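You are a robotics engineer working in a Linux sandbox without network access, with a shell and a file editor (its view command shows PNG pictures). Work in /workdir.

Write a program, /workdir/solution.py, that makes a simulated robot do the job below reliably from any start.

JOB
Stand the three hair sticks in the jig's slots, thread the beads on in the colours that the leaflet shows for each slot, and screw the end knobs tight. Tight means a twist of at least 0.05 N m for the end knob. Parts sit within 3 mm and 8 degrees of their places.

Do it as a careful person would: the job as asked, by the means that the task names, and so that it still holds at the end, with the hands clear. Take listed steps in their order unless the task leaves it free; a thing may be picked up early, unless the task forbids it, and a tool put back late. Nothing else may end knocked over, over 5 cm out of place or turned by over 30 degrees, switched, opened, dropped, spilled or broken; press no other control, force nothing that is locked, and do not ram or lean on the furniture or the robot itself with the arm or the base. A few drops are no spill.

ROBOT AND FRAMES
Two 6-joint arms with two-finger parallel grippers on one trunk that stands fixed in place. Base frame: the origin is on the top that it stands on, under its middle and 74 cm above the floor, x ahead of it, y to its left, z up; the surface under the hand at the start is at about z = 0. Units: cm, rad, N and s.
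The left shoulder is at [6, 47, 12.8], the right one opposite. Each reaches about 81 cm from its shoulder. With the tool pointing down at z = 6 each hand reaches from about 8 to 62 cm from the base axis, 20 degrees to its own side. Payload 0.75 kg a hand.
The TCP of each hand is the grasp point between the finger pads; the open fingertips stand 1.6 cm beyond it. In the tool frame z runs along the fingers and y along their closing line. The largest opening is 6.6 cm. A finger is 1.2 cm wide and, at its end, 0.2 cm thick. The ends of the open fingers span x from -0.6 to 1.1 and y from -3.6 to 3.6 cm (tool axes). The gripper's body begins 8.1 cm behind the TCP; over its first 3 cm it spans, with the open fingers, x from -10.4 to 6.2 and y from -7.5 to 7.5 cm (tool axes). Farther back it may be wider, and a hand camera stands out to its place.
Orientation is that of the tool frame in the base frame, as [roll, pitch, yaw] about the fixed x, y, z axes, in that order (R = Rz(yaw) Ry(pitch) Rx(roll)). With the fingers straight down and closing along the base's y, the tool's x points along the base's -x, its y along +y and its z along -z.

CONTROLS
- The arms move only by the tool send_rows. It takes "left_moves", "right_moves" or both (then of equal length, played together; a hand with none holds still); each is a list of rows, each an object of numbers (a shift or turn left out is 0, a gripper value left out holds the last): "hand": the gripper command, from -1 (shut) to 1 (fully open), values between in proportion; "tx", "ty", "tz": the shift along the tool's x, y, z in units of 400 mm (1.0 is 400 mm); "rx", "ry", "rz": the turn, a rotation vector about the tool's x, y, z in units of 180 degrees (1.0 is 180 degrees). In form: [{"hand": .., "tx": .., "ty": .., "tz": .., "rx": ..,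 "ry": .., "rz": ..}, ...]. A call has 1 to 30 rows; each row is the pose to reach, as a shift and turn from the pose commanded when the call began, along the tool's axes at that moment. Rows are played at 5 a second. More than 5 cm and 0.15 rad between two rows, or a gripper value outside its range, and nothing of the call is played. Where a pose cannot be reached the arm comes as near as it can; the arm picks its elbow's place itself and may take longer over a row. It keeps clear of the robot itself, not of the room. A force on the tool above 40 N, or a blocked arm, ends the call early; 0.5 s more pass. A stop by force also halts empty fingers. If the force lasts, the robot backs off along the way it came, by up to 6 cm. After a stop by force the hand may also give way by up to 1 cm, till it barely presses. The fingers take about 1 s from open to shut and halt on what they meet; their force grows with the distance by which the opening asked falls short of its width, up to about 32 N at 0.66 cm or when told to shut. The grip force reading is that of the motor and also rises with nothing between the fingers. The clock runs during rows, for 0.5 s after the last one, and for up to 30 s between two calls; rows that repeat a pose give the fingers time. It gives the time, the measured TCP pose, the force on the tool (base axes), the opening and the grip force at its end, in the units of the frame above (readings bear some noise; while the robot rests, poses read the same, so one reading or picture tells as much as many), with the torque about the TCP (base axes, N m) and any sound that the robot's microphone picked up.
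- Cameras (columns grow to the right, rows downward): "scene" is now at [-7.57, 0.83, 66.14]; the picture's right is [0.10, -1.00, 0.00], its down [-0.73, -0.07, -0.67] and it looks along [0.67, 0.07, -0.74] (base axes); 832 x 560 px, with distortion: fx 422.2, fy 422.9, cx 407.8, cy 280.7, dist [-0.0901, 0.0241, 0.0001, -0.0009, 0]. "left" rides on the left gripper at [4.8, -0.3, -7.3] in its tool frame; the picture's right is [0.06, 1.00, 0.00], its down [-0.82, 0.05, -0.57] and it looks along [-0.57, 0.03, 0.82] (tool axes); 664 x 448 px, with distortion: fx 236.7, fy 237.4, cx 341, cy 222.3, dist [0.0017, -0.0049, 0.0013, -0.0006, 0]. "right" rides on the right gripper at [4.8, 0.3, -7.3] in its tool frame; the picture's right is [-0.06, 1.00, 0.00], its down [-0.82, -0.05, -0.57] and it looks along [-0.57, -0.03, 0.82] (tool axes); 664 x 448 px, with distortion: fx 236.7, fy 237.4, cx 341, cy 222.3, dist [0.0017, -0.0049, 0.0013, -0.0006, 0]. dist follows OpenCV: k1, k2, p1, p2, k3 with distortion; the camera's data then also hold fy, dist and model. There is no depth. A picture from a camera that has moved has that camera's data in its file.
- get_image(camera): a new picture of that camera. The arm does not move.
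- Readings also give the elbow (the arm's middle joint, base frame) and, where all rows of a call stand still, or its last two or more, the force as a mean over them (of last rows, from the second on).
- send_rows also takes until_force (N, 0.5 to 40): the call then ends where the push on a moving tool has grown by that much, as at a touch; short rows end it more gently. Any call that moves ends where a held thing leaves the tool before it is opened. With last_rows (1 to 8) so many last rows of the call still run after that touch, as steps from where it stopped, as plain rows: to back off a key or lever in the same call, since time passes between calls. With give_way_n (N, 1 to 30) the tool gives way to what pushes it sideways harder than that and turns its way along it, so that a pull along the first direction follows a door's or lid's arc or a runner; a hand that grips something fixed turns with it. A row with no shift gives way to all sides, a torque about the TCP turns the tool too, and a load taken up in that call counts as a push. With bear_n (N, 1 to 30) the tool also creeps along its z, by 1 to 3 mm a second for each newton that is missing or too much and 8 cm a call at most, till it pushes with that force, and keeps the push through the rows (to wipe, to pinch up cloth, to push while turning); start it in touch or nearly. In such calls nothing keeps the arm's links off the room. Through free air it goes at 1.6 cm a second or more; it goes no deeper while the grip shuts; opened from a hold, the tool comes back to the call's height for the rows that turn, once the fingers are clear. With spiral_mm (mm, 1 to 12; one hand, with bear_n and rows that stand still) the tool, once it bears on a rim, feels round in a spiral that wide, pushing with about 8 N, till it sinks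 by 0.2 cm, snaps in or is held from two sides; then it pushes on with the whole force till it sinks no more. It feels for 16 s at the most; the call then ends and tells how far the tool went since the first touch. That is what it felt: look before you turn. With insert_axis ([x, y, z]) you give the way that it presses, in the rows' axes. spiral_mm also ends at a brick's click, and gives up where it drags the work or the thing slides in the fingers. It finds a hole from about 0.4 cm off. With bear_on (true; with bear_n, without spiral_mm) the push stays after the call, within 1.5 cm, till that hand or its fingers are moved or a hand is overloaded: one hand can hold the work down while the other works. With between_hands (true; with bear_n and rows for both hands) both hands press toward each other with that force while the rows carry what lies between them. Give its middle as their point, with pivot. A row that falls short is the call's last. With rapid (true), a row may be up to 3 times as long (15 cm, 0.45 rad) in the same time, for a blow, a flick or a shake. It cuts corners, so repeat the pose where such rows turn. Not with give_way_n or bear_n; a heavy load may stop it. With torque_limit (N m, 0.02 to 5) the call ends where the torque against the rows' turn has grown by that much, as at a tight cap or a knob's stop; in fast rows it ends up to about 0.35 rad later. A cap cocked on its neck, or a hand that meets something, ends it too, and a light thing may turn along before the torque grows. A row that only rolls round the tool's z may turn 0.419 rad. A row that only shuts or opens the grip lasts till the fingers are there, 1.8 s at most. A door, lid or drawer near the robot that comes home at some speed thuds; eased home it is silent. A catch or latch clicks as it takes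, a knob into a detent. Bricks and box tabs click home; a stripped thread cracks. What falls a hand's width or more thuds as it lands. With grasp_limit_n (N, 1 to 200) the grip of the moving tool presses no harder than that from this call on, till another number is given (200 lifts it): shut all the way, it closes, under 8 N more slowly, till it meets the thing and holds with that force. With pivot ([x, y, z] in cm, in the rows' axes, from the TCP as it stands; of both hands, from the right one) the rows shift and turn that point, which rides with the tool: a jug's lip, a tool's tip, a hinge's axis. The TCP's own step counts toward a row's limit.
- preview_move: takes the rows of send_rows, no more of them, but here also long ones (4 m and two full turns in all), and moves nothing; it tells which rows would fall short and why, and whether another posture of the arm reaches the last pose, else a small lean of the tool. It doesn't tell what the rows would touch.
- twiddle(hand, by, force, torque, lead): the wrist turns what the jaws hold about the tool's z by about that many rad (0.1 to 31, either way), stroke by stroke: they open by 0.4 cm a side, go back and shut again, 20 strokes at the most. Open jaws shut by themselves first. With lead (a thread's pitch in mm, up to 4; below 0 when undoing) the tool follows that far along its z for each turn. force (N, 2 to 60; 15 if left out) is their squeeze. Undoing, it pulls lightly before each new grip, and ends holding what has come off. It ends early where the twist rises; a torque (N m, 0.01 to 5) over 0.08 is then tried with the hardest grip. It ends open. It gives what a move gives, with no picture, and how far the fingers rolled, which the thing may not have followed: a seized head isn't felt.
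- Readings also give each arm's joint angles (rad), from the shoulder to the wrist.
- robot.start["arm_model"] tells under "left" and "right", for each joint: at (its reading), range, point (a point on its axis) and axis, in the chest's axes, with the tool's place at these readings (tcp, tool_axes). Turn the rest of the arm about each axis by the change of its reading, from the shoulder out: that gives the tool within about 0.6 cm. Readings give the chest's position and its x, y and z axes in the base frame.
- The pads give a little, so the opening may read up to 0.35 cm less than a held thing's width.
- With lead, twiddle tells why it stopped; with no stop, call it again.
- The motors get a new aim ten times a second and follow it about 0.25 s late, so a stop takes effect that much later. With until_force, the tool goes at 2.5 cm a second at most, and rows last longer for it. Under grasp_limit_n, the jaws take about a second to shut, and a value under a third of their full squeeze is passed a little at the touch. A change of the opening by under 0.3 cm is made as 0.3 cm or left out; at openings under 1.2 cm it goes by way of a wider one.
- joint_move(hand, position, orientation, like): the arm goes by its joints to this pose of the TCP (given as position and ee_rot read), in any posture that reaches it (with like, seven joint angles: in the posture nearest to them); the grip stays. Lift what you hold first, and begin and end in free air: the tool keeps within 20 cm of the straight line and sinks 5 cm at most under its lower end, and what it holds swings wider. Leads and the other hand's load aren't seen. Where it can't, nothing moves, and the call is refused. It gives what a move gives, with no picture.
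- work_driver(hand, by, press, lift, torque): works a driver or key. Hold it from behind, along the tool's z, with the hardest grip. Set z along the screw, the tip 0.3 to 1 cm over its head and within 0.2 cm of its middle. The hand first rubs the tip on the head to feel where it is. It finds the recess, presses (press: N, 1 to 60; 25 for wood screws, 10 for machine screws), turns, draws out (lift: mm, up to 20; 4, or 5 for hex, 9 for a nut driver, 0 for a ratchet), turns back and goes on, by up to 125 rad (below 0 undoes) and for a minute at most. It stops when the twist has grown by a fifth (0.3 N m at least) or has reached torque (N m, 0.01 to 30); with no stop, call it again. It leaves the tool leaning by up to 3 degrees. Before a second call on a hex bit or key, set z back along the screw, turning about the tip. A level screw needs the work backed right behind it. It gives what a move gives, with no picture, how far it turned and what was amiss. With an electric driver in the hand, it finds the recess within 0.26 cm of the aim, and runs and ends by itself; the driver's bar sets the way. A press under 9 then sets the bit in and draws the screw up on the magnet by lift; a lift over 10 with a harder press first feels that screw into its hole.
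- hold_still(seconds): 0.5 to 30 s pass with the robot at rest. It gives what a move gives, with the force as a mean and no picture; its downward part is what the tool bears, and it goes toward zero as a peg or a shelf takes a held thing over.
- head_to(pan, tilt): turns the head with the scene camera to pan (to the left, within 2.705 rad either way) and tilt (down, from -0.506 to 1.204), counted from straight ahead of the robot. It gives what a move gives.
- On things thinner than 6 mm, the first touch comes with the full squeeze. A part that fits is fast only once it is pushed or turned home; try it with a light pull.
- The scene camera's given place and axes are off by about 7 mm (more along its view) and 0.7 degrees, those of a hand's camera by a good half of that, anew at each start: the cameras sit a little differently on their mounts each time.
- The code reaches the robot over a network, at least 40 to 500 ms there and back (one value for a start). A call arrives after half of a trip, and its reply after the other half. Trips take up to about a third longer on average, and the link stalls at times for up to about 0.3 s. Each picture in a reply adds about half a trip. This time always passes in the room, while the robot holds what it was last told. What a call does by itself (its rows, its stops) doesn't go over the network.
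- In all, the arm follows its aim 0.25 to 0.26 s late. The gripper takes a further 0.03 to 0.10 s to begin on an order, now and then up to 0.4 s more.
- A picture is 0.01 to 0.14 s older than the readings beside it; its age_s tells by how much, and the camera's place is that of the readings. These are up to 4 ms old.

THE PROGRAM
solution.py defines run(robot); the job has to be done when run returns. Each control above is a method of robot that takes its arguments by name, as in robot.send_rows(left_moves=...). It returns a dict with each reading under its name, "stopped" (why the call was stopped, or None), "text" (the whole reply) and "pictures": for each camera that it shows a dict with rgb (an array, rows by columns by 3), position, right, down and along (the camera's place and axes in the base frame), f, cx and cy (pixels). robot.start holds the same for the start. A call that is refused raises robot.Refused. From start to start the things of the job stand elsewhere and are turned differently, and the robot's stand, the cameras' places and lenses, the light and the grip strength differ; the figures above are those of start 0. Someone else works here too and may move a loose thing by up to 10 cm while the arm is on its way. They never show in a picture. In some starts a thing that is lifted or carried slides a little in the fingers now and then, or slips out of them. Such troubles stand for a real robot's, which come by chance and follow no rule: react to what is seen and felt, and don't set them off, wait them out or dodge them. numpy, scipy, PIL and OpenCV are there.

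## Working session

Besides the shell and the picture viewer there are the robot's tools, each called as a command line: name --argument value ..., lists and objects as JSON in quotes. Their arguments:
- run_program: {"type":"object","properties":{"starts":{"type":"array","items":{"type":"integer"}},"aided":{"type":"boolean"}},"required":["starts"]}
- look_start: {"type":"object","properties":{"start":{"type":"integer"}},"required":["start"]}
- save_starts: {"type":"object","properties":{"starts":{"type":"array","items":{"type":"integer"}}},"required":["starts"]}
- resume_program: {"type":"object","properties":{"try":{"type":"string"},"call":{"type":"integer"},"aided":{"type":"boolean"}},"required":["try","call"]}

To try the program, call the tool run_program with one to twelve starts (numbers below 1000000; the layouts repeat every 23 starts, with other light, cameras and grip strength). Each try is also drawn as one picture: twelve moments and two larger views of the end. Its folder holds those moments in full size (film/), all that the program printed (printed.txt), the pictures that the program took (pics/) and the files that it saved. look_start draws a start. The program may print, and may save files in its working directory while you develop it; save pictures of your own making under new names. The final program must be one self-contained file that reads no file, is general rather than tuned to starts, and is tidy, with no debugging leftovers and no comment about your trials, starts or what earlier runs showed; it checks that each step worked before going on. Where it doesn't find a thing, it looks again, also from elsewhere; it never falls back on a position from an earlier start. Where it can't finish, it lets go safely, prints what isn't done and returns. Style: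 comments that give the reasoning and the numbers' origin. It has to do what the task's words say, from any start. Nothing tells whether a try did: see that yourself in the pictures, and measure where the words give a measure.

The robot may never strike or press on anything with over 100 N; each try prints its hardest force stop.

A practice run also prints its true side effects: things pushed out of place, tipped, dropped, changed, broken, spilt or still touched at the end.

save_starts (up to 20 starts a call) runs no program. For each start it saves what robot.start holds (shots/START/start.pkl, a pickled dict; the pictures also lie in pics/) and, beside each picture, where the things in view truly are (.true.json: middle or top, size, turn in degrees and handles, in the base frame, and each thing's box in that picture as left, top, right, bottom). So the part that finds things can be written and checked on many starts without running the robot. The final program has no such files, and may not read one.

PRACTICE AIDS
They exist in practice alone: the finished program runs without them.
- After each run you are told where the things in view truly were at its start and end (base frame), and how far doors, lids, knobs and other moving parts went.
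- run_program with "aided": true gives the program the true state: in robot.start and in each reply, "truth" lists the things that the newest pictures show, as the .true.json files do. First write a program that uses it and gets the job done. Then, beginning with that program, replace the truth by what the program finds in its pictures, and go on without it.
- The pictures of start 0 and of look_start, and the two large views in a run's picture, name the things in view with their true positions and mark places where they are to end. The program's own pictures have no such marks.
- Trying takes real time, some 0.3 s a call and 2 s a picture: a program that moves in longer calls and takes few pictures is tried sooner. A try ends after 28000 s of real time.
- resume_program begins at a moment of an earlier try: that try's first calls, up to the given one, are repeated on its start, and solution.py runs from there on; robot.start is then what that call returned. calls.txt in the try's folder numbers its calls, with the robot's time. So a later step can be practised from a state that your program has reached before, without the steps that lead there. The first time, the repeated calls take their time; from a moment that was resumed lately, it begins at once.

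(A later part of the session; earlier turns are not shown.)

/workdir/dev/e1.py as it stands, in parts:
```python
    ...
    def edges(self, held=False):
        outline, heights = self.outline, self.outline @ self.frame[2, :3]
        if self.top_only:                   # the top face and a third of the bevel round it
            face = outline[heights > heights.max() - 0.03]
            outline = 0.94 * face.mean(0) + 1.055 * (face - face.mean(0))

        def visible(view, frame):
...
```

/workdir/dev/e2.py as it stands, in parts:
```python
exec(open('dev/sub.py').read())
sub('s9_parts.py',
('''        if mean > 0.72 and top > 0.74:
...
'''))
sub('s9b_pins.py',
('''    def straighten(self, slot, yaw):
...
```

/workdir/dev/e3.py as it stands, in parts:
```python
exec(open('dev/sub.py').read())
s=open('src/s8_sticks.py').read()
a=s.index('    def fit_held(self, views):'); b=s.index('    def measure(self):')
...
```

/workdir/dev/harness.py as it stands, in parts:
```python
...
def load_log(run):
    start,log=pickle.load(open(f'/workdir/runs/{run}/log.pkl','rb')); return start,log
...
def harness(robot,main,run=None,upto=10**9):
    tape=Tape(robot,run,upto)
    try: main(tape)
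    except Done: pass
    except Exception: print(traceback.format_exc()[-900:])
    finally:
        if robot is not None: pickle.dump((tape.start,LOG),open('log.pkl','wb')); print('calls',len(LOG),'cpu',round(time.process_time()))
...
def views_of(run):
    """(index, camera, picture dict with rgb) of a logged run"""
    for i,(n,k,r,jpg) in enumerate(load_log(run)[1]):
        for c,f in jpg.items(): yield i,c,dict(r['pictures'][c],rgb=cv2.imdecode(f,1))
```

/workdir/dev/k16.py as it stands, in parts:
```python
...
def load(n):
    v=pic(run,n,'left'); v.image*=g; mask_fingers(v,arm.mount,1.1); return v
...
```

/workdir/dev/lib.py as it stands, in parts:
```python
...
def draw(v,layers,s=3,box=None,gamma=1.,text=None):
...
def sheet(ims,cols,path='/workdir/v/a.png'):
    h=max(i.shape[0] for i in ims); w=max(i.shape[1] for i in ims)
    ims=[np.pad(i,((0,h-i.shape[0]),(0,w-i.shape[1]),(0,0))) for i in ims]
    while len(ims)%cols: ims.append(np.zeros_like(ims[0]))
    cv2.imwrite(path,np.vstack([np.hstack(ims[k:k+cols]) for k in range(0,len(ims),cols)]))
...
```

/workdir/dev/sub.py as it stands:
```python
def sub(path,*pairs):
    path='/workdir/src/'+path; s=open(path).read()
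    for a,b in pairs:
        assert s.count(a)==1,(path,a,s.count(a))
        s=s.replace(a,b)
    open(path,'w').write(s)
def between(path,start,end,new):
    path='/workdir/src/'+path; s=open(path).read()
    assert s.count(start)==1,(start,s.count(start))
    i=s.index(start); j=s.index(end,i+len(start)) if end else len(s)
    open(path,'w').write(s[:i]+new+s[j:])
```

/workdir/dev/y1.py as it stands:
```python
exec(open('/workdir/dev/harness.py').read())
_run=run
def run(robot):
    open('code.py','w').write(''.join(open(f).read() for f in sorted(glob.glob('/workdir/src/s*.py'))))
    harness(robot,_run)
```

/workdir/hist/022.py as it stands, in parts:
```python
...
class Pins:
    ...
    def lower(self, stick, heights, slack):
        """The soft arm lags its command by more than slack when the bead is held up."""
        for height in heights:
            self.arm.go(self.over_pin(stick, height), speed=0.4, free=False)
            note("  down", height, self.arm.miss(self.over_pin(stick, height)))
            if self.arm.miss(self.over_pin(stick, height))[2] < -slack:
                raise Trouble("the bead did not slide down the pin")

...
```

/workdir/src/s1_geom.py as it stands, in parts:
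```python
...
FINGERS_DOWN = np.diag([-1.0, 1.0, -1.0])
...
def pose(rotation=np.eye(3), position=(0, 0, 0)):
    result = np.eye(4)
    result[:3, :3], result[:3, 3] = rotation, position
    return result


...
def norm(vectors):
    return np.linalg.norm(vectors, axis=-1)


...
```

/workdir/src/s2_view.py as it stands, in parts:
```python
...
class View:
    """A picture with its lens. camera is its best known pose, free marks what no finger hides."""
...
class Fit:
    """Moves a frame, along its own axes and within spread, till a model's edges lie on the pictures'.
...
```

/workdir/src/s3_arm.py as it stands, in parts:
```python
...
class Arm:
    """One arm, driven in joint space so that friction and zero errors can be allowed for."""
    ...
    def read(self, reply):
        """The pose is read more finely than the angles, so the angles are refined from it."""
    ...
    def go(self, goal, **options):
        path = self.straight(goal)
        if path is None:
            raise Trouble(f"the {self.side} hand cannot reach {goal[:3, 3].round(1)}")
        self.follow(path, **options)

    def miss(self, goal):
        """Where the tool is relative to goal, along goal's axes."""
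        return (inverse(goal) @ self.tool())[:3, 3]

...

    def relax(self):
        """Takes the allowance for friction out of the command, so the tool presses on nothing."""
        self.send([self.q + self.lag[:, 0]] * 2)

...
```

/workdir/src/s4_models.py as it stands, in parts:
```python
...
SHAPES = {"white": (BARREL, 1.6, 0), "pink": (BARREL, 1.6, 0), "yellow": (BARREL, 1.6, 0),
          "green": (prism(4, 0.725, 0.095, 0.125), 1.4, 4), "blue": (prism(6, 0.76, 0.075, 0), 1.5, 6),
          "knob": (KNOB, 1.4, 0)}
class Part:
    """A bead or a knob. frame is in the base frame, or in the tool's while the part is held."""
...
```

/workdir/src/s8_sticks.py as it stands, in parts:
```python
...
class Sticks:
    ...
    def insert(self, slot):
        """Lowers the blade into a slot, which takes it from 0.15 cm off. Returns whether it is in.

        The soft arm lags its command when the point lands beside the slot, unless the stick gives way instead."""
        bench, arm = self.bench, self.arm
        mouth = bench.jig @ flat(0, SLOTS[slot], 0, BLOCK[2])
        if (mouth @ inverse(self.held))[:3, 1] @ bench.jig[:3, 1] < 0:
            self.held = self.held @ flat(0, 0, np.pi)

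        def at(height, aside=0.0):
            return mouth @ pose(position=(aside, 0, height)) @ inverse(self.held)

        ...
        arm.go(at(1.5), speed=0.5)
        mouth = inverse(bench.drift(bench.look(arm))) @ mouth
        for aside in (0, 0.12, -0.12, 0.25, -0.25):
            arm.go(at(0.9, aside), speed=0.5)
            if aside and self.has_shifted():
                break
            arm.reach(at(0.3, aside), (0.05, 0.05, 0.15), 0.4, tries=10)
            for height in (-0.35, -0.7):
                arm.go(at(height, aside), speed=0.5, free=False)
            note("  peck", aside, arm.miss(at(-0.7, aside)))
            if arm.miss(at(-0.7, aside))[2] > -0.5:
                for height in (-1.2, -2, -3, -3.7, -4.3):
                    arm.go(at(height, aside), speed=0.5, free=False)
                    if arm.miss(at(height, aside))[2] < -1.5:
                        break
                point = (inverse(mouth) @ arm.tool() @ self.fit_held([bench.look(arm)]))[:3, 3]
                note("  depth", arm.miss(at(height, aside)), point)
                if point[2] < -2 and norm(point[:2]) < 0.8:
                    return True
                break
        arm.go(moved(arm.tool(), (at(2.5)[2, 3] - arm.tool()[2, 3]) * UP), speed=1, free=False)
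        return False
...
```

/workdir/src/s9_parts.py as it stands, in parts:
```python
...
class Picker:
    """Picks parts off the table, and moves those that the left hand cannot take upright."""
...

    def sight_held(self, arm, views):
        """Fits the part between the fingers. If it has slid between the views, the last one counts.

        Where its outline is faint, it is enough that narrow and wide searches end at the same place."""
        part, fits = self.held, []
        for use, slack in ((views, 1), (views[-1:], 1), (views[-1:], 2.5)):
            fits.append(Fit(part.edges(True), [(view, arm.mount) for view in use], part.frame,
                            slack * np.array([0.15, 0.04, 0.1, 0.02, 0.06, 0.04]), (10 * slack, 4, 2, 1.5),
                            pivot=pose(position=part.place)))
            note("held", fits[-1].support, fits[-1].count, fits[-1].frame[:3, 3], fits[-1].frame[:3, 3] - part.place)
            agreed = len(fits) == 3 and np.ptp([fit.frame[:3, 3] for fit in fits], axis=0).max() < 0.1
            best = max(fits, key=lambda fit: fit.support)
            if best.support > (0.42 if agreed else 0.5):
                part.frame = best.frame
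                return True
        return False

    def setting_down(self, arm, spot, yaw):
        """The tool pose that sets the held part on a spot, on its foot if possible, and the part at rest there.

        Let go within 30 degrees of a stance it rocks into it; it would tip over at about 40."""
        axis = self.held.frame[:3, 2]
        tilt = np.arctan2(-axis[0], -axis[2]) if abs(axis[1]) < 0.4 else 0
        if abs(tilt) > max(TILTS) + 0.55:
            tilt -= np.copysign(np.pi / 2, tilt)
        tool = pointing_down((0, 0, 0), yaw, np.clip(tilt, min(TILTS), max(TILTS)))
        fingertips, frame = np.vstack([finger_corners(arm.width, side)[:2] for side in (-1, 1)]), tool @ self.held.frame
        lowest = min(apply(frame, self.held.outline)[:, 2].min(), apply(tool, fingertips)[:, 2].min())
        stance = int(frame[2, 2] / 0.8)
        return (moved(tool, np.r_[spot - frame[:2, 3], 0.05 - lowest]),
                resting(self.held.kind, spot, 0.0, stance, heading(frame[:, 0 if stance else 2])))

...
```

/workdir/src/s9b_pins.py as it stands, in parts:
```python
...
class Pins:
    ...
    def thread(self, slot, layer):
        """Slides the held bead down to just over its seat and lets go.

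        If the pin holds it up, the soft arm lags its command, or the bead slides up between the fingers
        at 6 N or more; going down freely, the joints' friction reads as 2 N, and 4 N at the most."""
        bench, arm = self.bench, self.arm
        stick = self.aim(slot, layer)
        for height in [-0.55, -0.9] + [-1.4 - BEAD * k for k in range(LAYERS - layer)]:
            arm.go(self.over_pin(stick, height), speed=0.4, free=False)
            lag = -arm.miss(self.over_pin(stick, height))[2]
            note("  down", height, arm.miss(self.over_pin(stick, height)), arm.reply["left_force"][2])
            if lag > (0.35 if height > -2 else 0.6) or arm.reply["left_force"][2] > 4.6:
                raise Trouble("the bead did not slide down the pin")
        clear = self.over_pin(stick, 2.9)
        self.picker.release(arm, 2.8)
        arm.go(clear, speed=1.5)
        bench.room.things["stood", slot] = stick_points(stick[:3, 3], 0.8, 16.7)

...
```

View /workdir/v/a.png

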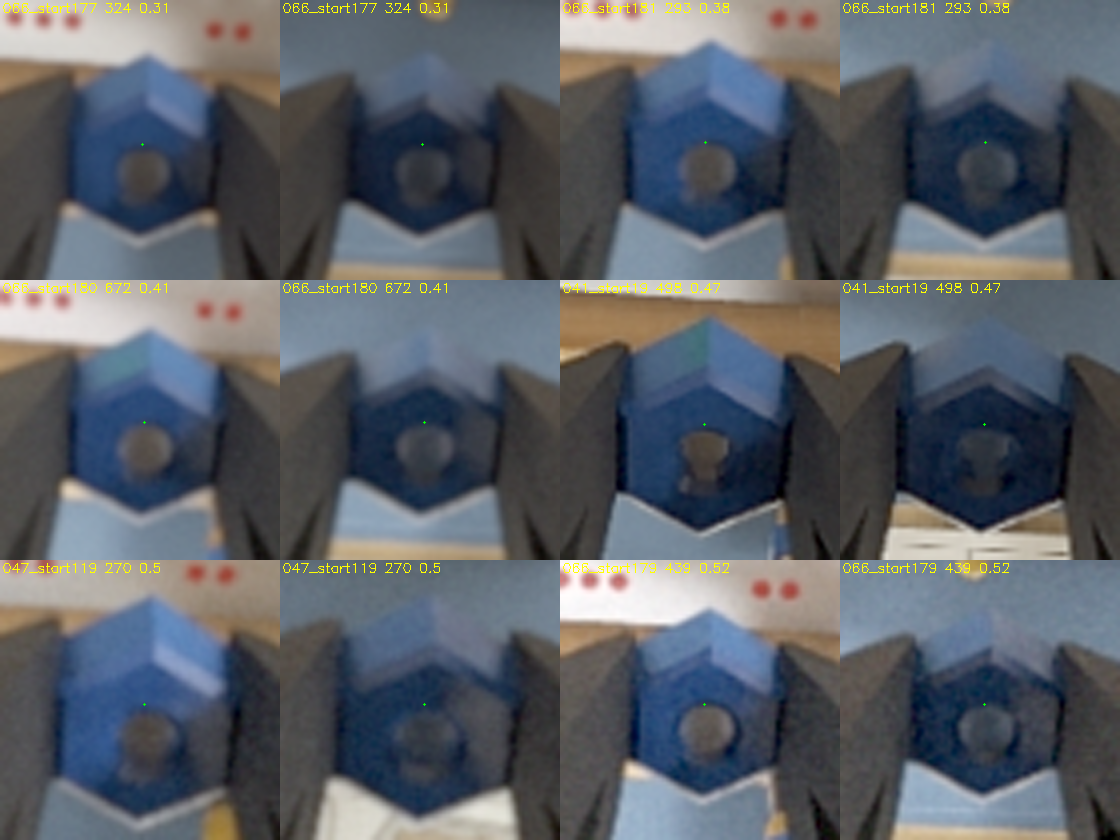

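```bash
cd /workdir; python - <<'E'
exec(open('dev/sub.py').read())
between('s9_parts.py','    def sight_held(self, arm, views):','    def setting_down(','''    def sight_held(self, arm, views):
        """Fits the part between the fingers. If it has slid between the views, the last alone fits clearly better.

        In dim light only a third of a blue bead's outline shows, which is enough if it is where it was taken."""
        part = self.held
        fit, *lone = (Fit(part.edges(True), [(view, arm.mount) for view in use], part.frame,
                          slack * np.array([0.15, 0.04, 0.1, 0.02, 0.06, 0.04]), (10 * slack, 4, 2, 1.5),
                          pivot=pose(position=part.place))
                      for use, slack in ((views, 1), (views[-1:], 1), (views[-1:], 2.5)))
        if fit.support < 0.5:
            fit = next((other for other in lone if other.support > max(0.5, fit.support + 0.15)), fit)
        note("held", fit.support, fit.count, fit.frame[:3, 3], fit.frame[:3, 3] - part.place)
        if fit.support < (0.22 if norm(fit.frame[:3, 3] - part.place) < 0.3 else 0.45):
            return False
        part.frame = fit.frame
        return True

''')
E
cat > dev/h3.py <<'E'
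exec(open('/workdir/dev/harness.py').read())
from multiprocessing import Pool
def note(*a): pass
H=pickle.load(open('/tmp/held.pkl','rb'))
def one(x):
    res=[]
    for off in ((0,0,0),(0.35,0,0),(0,0,0.45),(-0.3,0,-0.3)):
        p=Picker.__new__(Picker); arm=Arm.__new__(Arm); arm.mount=x['mount']; vs=[View(q) for q in x['pics']]
        for v in vs: v.image*=x['gain']
        p.held=Part(x['kind'],pose(FINGERS_DOWN,x['prior']+off)); t=time.time()
        ok=p.sight_held(arm,vs); res.append((ok,p.held.place-x['pos'],time.time()-t))
    return res
R=Pool(8).map(one,H)
for k in SHAPES:
    for j in range(4):
        r=[a[j] for a,x in zip(R,H) if x['kind']==k]; d=np.array([a[1] for a in r if a[0]])
        print(k,j,'found',np.mean([a[0] for a in r]).round(2),'|dx|',np.percentile(np.abs(d[:,0]),[50,90,100]),'t',np.mean([a[2] for a in r]).round(2))
E
OMP_NUM_THREADS=1 python dev/h3.py
```

```text
white 0 found 1.0 |dx| [0.   0.01 0.05] t 0.31
white 1 found 1.0 |dx| [0.02 0.03 0.06] t 0.32
white 2 found 1.0 |dx| [0.07 0.1  0.19] t 0.3
white 3 found 0.98 |dx| [0.05 0.39 0.5 ] t 0.31
pink 0 found 1.0 |dx| [0.   0.01 0.22] t 0.31
pink 1 found 1.0 |dx| [0.02 0.03 0.06] t 0.32
pink 2 found 1.0 |dx| [0.07 0.12 0.23] t 0.3
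pink 3 found 0.99 |dx| [0.04 0.14 0.58] t 0.31
yellow 0 found 1.0 |dx| [0.   0.01 0.01] t 0.31
yellow 1 found 1.0 |dx| [0.01 0.02 0.03] t 0.32
yellow 2 found 1.0 |dx| [0.07 0.12 0.15] t 0.31
yellow 3 found 1.0 |dx| [0.04 0.17 0.46] t 0.32
green 0 found 1.0 |dx| [0.   0.01 0.05] t 0.32
green 1 found 1.0 |dx| [0.02 0.04 0.09] t 0.33
green 2 found 1.0 |dx| [0.12 0.19 0.26] t 0.32
green 3 found 1.0 |dx| [0.31 0.4  0.47] t 0.33
blue 0 found 1.0 |dx| [0.   0.01 0.03] t 0.32
blue 1 found 0.79 |dx| [0.03 0.06 0.1 ] t 0.32
blue 2 found 0.99 |dx| [0.12 0.18 0.25] t 0.31
blue 3 found 0.99 |dx| [0.28 0.39 0.43] t 0.32
knob 0 found 1.0 |dx| [0.   0.   0.02] t 0.24
knob 1 found 1.0 |dx| [0.03 0.04 0.06] t 0.24
knob 2 found 1.0 |dx| [0.14 0.21 0.36] t 0.24
knob 3 found 1.0 |dx| [0.05 0.07 0.56] t 0.25
```

```bash
cd /workdir; sed -n '/stand a stick in slot 1/,/thread bead 1 in slot 1/p' runs/066_start180/notes.txt | cut -c1-150; echo; sed -n '/stand a stick in slot 3/,/stand a stick in slot 2/p' runs/066_start182/notes.txt | cut -c1-150; grep -B6 -A8 "fingers missed" runs/066_start179/notes.txt | cut -c1-150
```

```text
158| == stand a stick in slot 1 180.60 158
160| stick 0.42 38 0.48 [42.27 38.25 10.5 ] [0.01 0.05 1.  ]
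163| stick 0.63 97 0.48 [42.27 38.21 10.47] [0.02 0.05 1.  ]
166| grip 1.14 27.40
194| turn 70 0.04 [0.93 0.81 0.75 0.49 0.43 0.72 0.79 0.86 0.98 0.95 0.94 1.02]
206| held 1 0.70 [0.13 0.01 0.86] [ 0.55 -0.04 10.55]
206| point [-0.58  0.2 ] 0.71
209| drift 0.94 147 [ 0.46  0.14 -0.36  0.03  0.03  0.09]
215|   peck 0 [-0.1   0.07 -0.46]
220| held 31 0.67 [-0.11  0.02 -0.78] [ 2.21 -1.01  8.58]
220|   depth [-0.64  0.19 -1.84] [-0.58  1.2   0.03]
221| TROUBLE the blade did not go into the slot 
234| held 7 0.70 [-0.06  0.03 -0.82] [ 1.75 -0.65  8.68]
234| point [-0.56  0.1 ] 0.85
261| turn 3 0.03 [0.87 0.79 0.73 0.56 0.59 0.73 0.81 0.89 1.   0.98 0.98 1.  ]
273| held 1 0.70 [-0.09  0.03 -0.83] [ 1.82 -0.61  8.66]
273| point [-0.62  0.14] 0.86
276| drift 0.93 267 [ 0.36 -0.12 -0.45 -0.02  0.03  0.07]
280|   peck 0 [-0.05  0.02 -0.03]
286| held 31 0.65 [-0.15  0.03 -0.45] [ 3.22 -0.45  8.64]
286|   depth [-0.11 -0.13 -0.46] [ 0.07 -2.01 -4.07]
287| TROUBLE the blade did not go into the slot 
296| lying 0.51 [36.8 29.   0.5] [-1. -0. -0.]
298|   near 0.69 [36.8 28.8  0.5] [-1.    0.03  0.  ]
300|   near 0.54 [36.8 29.   0.5] [-1. -0. -0.]
303| stick 0.78 130 0.45 [36.76 29.    0.52] [ 1.   -0.01  0.02]
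306| fallen grip [11.80 0 0] 0.24 26.80
315| lying 0.53 [36.4 29.4  0.5] [-1.   -0.03 -0.  ]
317|   near 0.70 [35.8 29.   0.5] [-1. -0. -0.]
319|   near 0.53 [35.8 29.2  0.5] [-1. -0. -0.]
322| stick 0.65 140 0.39 [35.68 29.21  0.68] [1.   0.   0.01]
325| fallen grip [9.70 3.14 0.30] 1.19 27.30
329| held 1 0.72 [0.26 0.01 1.51] [-9.14 -0.16  3.89]
329| hole 0.94 [ 0.04 -0.08  0.  ]
332|   hole [0. 0.] -0.50 [ 0.1  -0.03  0.27]
333|   hole [0. 0.] -1 [0.3  0.03 0.74]
336| held 1 0.75 [0.2  0.02 1.68] [-9.3   0.11  3.66]
336| hole 0.94 [ 0.   -0.04  0.  ]
339|   hole [0.4 0. ] -0.50 [ 0.04 -0.07  0.2 ]
340|   hole [0.4 0. ] -1 [ 0.18 -0.08  0.68]
343| held 1 0.73 [0.15 0.02 1.78] [-9.41  0.14  3.41]
343| hole 0.95 [ 0.04 -0.08  0.  ]
346|   hole [0.2  0.35] -0.50 [ 0.04 -0.07  0.05]
347|   hole [0.2  0.35] -1 [ 0.05 -0.06  0.13]
348|   hole [0.2  0.35] -1.60 [ 0.03 -0.07  0.05]
349|   hole [0.2  0.35] -2.30 [-0.01 -0.11  0.11]
350|   hole [0.2  0.35] -3 [ 0.03 -0.15  0.08]
351| held 1 0.74 [-0.04  0.04  2.07] [-9.64  0.24  3.48]
351|   point [ 0.17 -0.29 -3.16]
356| stick 0.56 50 0.48 [42.88 38.27 10.5 ] [0.   0.06 1.  ]
359| stick 0.60 96 0.51 [42.95 38.26 10.49] [0.08 0.08 0.99]
362| grip 1.14 26.50
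390| turn 35 0.02 [0.93 1.01 0.96 0.84 0.79 0.62 0.43 0.66 0.74 0.83 0.97 0.97]
402| held 1 0.73 [0.12 0.01 0.98] [ 1.17 -0.04 10.62]
402| point [-0.58 -0.04] 0.67
405| drift 0.93 161 [0.1  0.29 0.17 0.01 0.05 0.02]
409|   peck 0 [-0.02 -0.01 -0.01]
415| held 31 0.56 [0.13 0.02 0.98] [ 1.16 -0.02 10.62]
415|   depth [-0.03 -0.02 -0.01] [-0.25  0.45 -4.32]
419| standing 0.51 0.43
419| == thread bead 1 in slot 1 506.50 419

28| == stand a stick in slot 3 40.90 28
30| stick 0.52 47 0.24 [36.64 42.85 10.46] [-0.05 -0.02  1.  ]
33| stick 0.63 114 0.50 [36.61 42.87 10.48] [-0.02 -0.02  1.  ]
36| grip 1.18 33.00
64| turn 41 0.04 [0.95 0.94 1.02 0.92 0.81 0.76 0.49 0.42 0.72 0.78 0.85 0.99]
76| held 1 0.72 [0.18 0.01 0.71] [ 0.47  0.18 10.41]
76| point [-0.36 -0.  ] 0.85
79| drift 0.87 267 [-0.23  0.04  0.34  0.08  0.12 -0.07]
83|   peck 0 [-0.31  0.01 -0.7 ]
85| held 31 0.71 [0.14 0.02 0.75] [ 0.9   0.26 10.42]
85| shifted [0.06 0.79]
91|   peck 0.12 [-0.21  0.   -0.69]
93| held 1 0.72 [0.06 0.02 0.88] [ 0.8   0.27 10.54]
93| shifted [0.2  0.71]
96|   peck -0.12 [-0.27  0.   -0.62]
98| held 1 0.77 [0.06 0.01 0.82] [ 1.18  0.2  10.45]
98| shifted [0.16 1.07]
99| TROUBLE the blade did not go into the slot 
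112| held 1 0.72 [0.04 0.01 0.93] [ 1.63  0.19 10.5 ]
112| point [-0.16  0.02] 0.79
139| turn 2 0.03 [0.93 0.94 1.01 0.89 0.8  0.76 0.51 0.59 0.74 0.81 0.89 0.98]
151| held 1 0.73 [0.03 0.01 0.94] [ 1.76  0.16 10.48]
151| point [-0.4 -0.1] 0.79
154| drift 0.93 280 [-0.13  0.24  0.11  0.09  0.15  0.  ]
158|   peck 0 [-0.02 -0.01 -0.19]
164| held 1 0.79 [0.03 0.01 0.89] [ 1.37  0.1  10.49]
164|   depth [-0.04 -0.01 -0.15] [-0.    0.03 -4.16]
168| standing 0.48 0.41
168| == stand a stick in slot 2 180.30 168
505| == thread bead 4 in slot 2 740.30 505
505| fetch white white 0.77 [41.98 -8.5   0.6 ] left
507|   is it [white 1] 0.87 [white 0] 0.24 [ 0.26 -0.16  0.01] [-0.  0.  1.]
507| way left [-0.52 0.58 0] True
510| close white 0.96 [-0.13  0.08 -0.02]
513| grip [-0.08 -0.05  0.08] 0.00 16.30
514| TROUBLE the fingers missed the white part 
517| topmost white 0.48 None
519| topmost white 0.48 None
519| fetch white white 1.00 [42.12 -8.57  0.59] left
522|   is it [white 1] 0.50 [white 0] 0 [ 0.12 -0.23  0.01] [-0.  0.  1.]
526| search white [[white 0.00 [42.12 -8.57  0.59]] [white 0.37 [48.8 -6.4  0.6]]]
528| search white [[white 0.00 [42.12 -8.57  0.59]] [white 0.37 [48.8 -6.4  0.6]]]
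540| calibrated 6 6 [ 0.12 -0.12  0.34 -1.74  0.14 -0.18] [-1.43  1.32  0.  ]
540| fetch white white 0.70 [49.2 -7.   0.6] right
```

```bash
cd /workdir; cat src/s8b_fallen.py | sed -n '/class Rescue/,$p'; python - <<'E'
exec(open('/workdir/dev/harness.py').read())
s,log=load_log('066_start180')
for i in range(279,297):
    n,k,r,j=log[i]
    print(i+1,n,len(k.get('left_moves',[])),r.get('left_position'),r.get('left_gripper_width'),r.get('left_force'),[l for l in r.get('text','').split('\n') if 'heard' in l.lower()])
ims=[]
for i,c,p in views_of('066_start180'):
    if i+1 in (206,209,220,273,276,286): ims.append(draw(View(p),[],s=1.6,box=(180,20,500,330),gamma=.7,text=str(i+1)))
sheet(ims,3)
E
```

```text
class Rescue:
    """Takes up a stick that has fallen and stands it in the rack again, whose round holes take it any way round."""

    def __init__(self, sticks):
        self.sticks, self.bench, self.arm, self.room = sticks, sticks.bench, sticks.arm, sticks.room

    def locate(self):
        """Searches for the stick, then looks at it from either side, as it may lie across something."""
        bench, arm = self.bench, self.arm
        self.room.things.pop("fallen", None)
        tall = self.room.fixtures(*self.room.ledges)
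        for view in filter(None, bench.searches()):
            score, collar, way = find_lying(view, tall, WORK_AREA)
            note("lying", score, collar, way)
            sightings = []
            for side in (-4, 4, 0) if score > 0.38 else ():
                outward = heading(collar - arm.shoulder)
                view = bench.look_at(arm, collar + 2 * way + side * np.cross(UP, way), 26,
                                     outward + wrap(heading(way) + np.pi / 2 - outward, np.pi) + np.pi * (side == 0))
                score, *found = find_lying(view, tall, around(collar, 17)) if view else (0,)
                note("  near", score, *found)
                if score > 0.35 and found[1] @ way > 0.7 and norm(found[0] - collar) < 8:
                    sightings.append((view.camera[:3, 3], *found))
                if len(sightings) == 2:
                    stick = triangulate(*map(np.array, zip(*sightings)))
                    self.room.things["fallen"] = stick_line(stick)
                    return stick
        raise Lost("the fallen stick was not found")

    @staticmethod
    def grasp(stick, along, flip, tilt):
        """The height of a stick that leans on something is known to 0.8 only, so the fingers go that much deeper."""
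        middle = apply(stick, (0, 0, along))
        return fingertip_grasp(middle, np.clip(middle[2], 0.7, 1.5), heading(stick[:, 2]) + flip, tilt)

    def gap(self, tools, without=()):
        path = [self.arm.solve(tool) for tool in tools]
        return -1 if any(q is None for q in path) else self.room.clearance(self.arm, path, 2.6, (), without)

    def turn_over(self, held):
        """The hole's frame, turned to where the slanting hand has the most room; None if there is none.

        Only with the collar between the fingers and the pin on its side does the camera show the hole."""
        def room_at(frame):
            high, low = (moved(frame, height * UP) @ inverse(held) for height in (6, -3))
            return self.gap([high, low, back(low, 5)])

        if held[0, 2] < -0.2 or norm(apply(held, (0, 0, COLLAR))[:2]) > 1.2:
            return None
        frame = max((pose(turn(yaw * UP), self.sticks.home) for yaw in np.radians(range(0, 360, 15))), key=room_at)
        return frame if room_at(frame) > 1 else None

    def plan(self, stick, final):
        """A grasp that is clear. A final one slants towards the point far enough to stand the stick up."""
        if final:
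            ways = [(COLLAR, np.pi, tilt) for tilt in (0.58, 0.45, 0.3)]
        else:
            ways = itertools.product((COLLAR, 11.8, 13.5, 7.5, 6), (0, np.pi), TILTS)
        for way in ways:
            tool = self.grasp(stick, *way)
            if self.gap([back(tool, distance) for distance in (0, 3, 6)], ["fallen"]) > 0.25:
                if not final or self.turn_over(inverse(tool) @ stick) is not None:
                    return way
        return None

    def take(self, stick):
        bench, arm, sticks = self.bench, self.arm, self.sticks
        way = self.plan(stick, True) or self.plan(stick, False)
        if way is None:
            raise Trouble("the fallen stick is out of reach")
        bench.travel(arm, back(self.grasp(stick, *way), 6), 2.6)
        arm.go(back(self.grasp(stick, *way), 3), speed=1.2)
        stick = sticks.sight(stick, 0.8)
        tool = self.grasp(stick, *way)
        arm.reach(back(tool, 1.1), 0.2)
        arm.reach(tool, (0.2, 0.2, 0.13), 0.4)
        held = inverse(arm.tool()) @ stick
        arm.grip(0, grasp_limit_n=200)
        note("fallen grip", way, arm.width, arm.squeeze)
        if not arm.holds():
            arm.grip(2.6)
            arm.go(back(tool, 6), speed=1.5)
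            raise Trouble("the fingers missed the fallen stick")
        del self.room.things["fallen"]
        sticks.hold(held)
        arm.follow(self.room.lift(arm, arm.q, 22), speed=2, free=False)

    def lay_down(self):
        """Lays the stick on free ground, if possible turned so that a final grasp fits."""
        bench, arm, held = self.bench, self.arm, self.sticks.held
        tilt = np.clip(wrap(np.arctan2(-held[2, 2], held[0, 2]), np.pi), min(TILTS), max(TILTS))
        for final, spot, yaw in itertools.product((True, False), bench.free_spots(arm, 2.5), range(0, 360, 30)):
            tool = pointing_down(np.r_[spot, 0], np.radians(yaw), tilt)
            lowest = min(apply(tool @ held, np.vstack([BLADE, *BRASS_WORK]))[:, 2].min(),
                         apply(tool, finger_corners(0, 1)[:2])[:, 2].min())
            tool = moved(tool, (0.1 - lowest) * UP)
            if (self.room.floor_gap(stick_line(tool @ held)) > 1.8 and self.gap([tool, back(tool, 5)]) > 0.5
                    and self.plan(tool @ held, final)):
                bench.travel(arm, moved(tool, 5 * UP))
                arm.go(moved(tool, 1.2 * UP), speed=1.2)
                arm.reach(tool, 0.2, 0.4)
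                self.sticks.release()
                self.room.things["fallen"] = stick_line(tool @ held)
                arm.go(back(tool, 5), speed=1.5)
                return
        raise Trouble("there is no room to lay the stick down")

    def put_back(self, frame):
        """Turns the hand till the stick hangs upright, and lowers the point into the hole that the camera shows.

        The hole takes the point from 0.4 cm off. A miss turns the stick in the fingers, so it is sighted anew."""
        bench, arm, sticks = self.bench, self.arm, self.sticks

        def at(height):
            return moved(frame, height * UP) @ inverse(sticks.held)

        for aside in np.vstack([np.zeros(3), ring(0.4, 0, 6)]):
            bench.travel(arm, at(6))
            view = bench.look(arm)
            sticks.hold(sticks.fit_held([view]))
            frame[:3, 3] = find_hole(view, sticks.home) + aside
            arm.go(at(1.8), speed=1)
            arm.reach(at(0.7), 0.15)
            for height in (-0.5, -1, -1.6, -2.3, -3):
                arm.go(at(height), speed=0.5, free=False)
                note("  hole", aside[:2], height, arm.tool()[:3, 3] - at(height)[:3, 3])
                if arm.tool()[2, 3] - at(height)[2, 3] > 0.3 - 0.07 * height:
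                    break
            else:
                point = (inverse(frame) @ arm.tool() @ sticks.fit_held([bench.look(arm)]))[:3, 3]
                note("  point", point)
                if norm(point[:2]) < 0.7 and point[2] < -2:
                    sticks.release()
                    arm.go(back(arm.tool(), 5), speed=1.5)
                    return
            arm.go(moved(arm.tool(), (at(3)[2, 3] - arm.tool()[2, 3]) * UP), speed=1, free=False)
        raise Trouble("the stick did not go into the rack")

    def to_rack(self):
        """From the table or from the hand. An awkward grasp only serves to lay the stick down better."""
        for _ in range(3):
            if self.sticks.held is None:
                self.take(self.locate())
            frame = self.turn_over(self.sticks.held)
            try:
                if frame is not None and self.arm.holds(1.2):
                    return self.put_back(frame)
            except Trouble:
                if not self.arm.holds():
                    raise
            self.lay_down()
        raise Trouble("the fallen stick could not be taken well")
280 send_rows 3 [32.8, 23.33, 13.64] 0.66 [0.0, -0.1, 1.5] []
281 send_rows 4 [32.83, 23.3, 13.15] 0.66 [0.3, -0.1, 1.6] []
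282 send_rows 4 [32.86, 23.29, 12.31] 0.66 [0.0, 0.3, 1.3] []
283 send_rows 4 [32.83, 23.35, 11.38] 0.66 [0.4, -0.5, 2.6] []
284 send_rows 4 [32.85, 23.32, 10.9] 0.66 [0.1, 1.6, 8.3] []
285 send_rows 4 [32.98, 23.36, 10.49] 0.64 [-0.8, 2.5, 9.0] []
286 get_image 0 None None None []
287 send_rows 9 [33.0, 23.28, 16.72] 0.64 [1.8, -0.4, -2.2] []
288 send_rows 6 [33.06, 23.24, 21.95] 0.64 [-0.2, 0.2, -1.8] []
289 send_rows 18 [35.26, 29.05, 12.22] 0.64 [0.1, 0.6, 1.5] []
290 send_rows 6 [35.24, 28.99, 8.56] 0.64 [0.3, -0.4, 1.2] []
291 send_rows 6 [35.21, 29.01, 7.26] 0.64 [0.4, -0.1, 1.2] []
292 send_rows 2 [35.19, 29.0, 7.25] 2.64 [0.0, 0.3, 1.6] []
293 send_rows 6 [37.92, 29.03, 11.49] 2.64 [-4.4, 1.2, -1.6] []
294 send_rows 15 [20.7, 49.9, 30.11] 2.64 [2.0, 0.9, 2.6] []
295 head_to 0 [20.69, 49.9, 30.1] 2.64 [1.8, 0.7, 1.9] []
296 get_image 0 None None None []
297 send_rows 17 [35.47, 31.12, 17.88] 6.6 [-3.4, 1.2, -0.1] []
```

View /workdir/v/a.png

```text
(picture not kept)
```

```bash
cd /workdir; cat > dev/z5.py <<'E'
exec(open('/workdir/dev/harness.py').read())
import re
rows=[]
for d in sorted(glob.glob('/workdir/runs/0[3-6]*')):
    run=os.path.basename(d)
    if not os.path.exists(d+'/notes.txt') or not os.path.exists(d+'/log.pkl'): continue
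    L=open(d+'/notes.txt').read().split('\n')
    if not any('peck' in l for l in L): continue
    s,log=load_log(run)
    for i,l in enumerate(L):
        if '|   peck' in l:
            n=int(l.split('|')[0]); miss=np.array(re.findall(r'\[(.*?)\]',l)[0].split(),float)
            dep=next((x for x in L[i+1:i+3] if 'depth' in x),None)
            res='blocked'
            if dep:
                v=[np.array(x.split(),float) for x in re.findall(r'\[(.*?)\]',dep)]
                res='in' if len(v)<2 or (v[1][2]<-2 and norm(v[1][:2])<.8) else 'BAD'
                res+=' '+str(v[-1]) if res=='BAD' else ''
            rows.append((run,n,res,miss,[log[n-2+m][2].get('left_force',[0,0,np.nan])[2] for m in range(7 if dep else 2)]))
ok=[r for r in rows if r[2]=='in']; print(len(rows),len(ok))
print(np.nanpercentile([r[4] for r in ok],[50,90,97,100],axis=0)); print(np.percentile([r[3][2] for r in ok],[0,3,10,50]))
for r in rows:
    if r[2]!='in' or r[4][1]>4 or r[3][2]<-.3: print(*r)
E
python dev/z5.py
```

```text
169 156
[[ 1.7   1.55  1.7   1.7   1.8   1.8   2.4 ]
 [ 2.3   2.5   2.4   2.4   2.6   2.4   7.55]
 [ 2.6   2.8   2.7   2.83  3.    3.07 10.68]
 [ 3.2   3.3   7.2   8.6  11.2   7.6  15.8 ]]
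[-0.31 -0.21 -0.14 -0.02]
030_start3 214 blocked [-0.29  0.04 -0.76] [3.4, 14.9]
031_start10 151 blocked [ 0.12 -0.34 -0.78] [11.0, 14.3]
031_start2 146 blocked [ 0.02 -0.14 -0.82] [10.0, 15.0]
052_start136 153 blocked [-0.11 -0.25 -0.83] [14.5, 16.3]
065_start163 83 in [-0.03 -0.09 -0.31] [0.4, 1.2, 1.0, 0.5, 1.1, 1.2, 5.4]
065_start167 83 blocked [-0.33  0.06 -0.83] [12.5, 15.8]
065_start171 215 blocked [-0.32  0.04 -0.7 ] [12.2, 15.9]
066_start174 216 in [-0.03  0.06 -0.31] [2.6, 1.7, 0.0, 0.9, 2.8, 2.1, 1.8]
066_start175 84 blocked [-0.36 -0.01 -0.79] [10.1, 15.3]
066_start176 84 blocked [-0.28 -0.1  -0.86] [11.6, 13.6]
066_start180 215 BAD [-0.58  1.2   0.03] [-0.1   0.07 -0.46] [5.8, 11.8, 16.6, 14.1, 21.1, 25.2, nan]
066_start180 280 BAD [ 0.07 -2.01 -4.07] [-0.05  0.02 -0.03] [0.2, 1.5, 1.6, 1.3, 2.6, 8.3, 9.0]
066_start182 83 blocked [-0.31  0.01 -0.7 ] [12.3, 13.4]
066_start182 91 blocked [-0.21  0.   -0.69] [11.7, 15.4]
066_start182 96 blocked [-0.27  0.   -0.62] [2.6, 12.3]
```

```bash
cd /workdir; python - <<'E'
exec(open('dev/sub.py').read())
sub('s3_arm.py',
('''    def relax(self):
''','''    def is_held_up(self):
        """Whether something bears the tool after a slow move down; friction alone then reads 2 N, at most 4."""
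        return self.reply[self.side + "_force"][2] > 4.6

    def relax(self):
'''))
sub('s9b_pins.py',
('''        If the pin holds it up, the soft arm lags its command, or the bead slides up between the fingers
        at 6 N or more; going down freely, the joints' friction reads as 2 N, and 4 N at the most."""''',
'''        If the pin holds it up, the soft arm lags its command, or the bead slides up the fingers at about 6 N."""'''),
('''or arm.reply["left_force"][2] > 4.6:''','''or arm.is_held_up():'''))
sub('s8_sticks.py',
('''        The soft arm lags its command when the point lands beside the slot, unless the stick gives way instead."""''',
'''        A point that lands beside the slot holds the arm up, but the stick may also give way in the fingers."""'''),
('''                arm.go(at(height, aside), speed=0.5, free=False)
            note("  peck", aside, arm.miss(at(-0.7, aside)))
            if arm.miss(at(-0.7, aside))[2] > -0.5:
''','''                arm.go(at(height, aside), speed=0.5, free=False)
                if arm.is_held_up():
                    break
            note("  peck", aside, arm.miss(at(-0.7, aside)), arm.reply["left_force"][2])
            if arm.miss(at(-0.7, aside))[2] > -0.5 and not arm.is_held_up():
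'''))
E
python dev/build.py; awk 'length>120' solution.py; cp solution.py hist/built_f.py; rm -rf hist/src_f; cp -r src hist/src_f; python -c "import ast;ast.parse(open('solution.py').read())"; grep -n "note\b\|checkpoint\|traceback" solution.py; cp dev/y1.py solution.py
```

```text
unused attrs set()
unused consts ['MORPH_BLACKHAT', 'INTER_LINEAR', 'MORPH_CLOSE', 'BORDER_REPLICATE']
2496 lines; long: []
```

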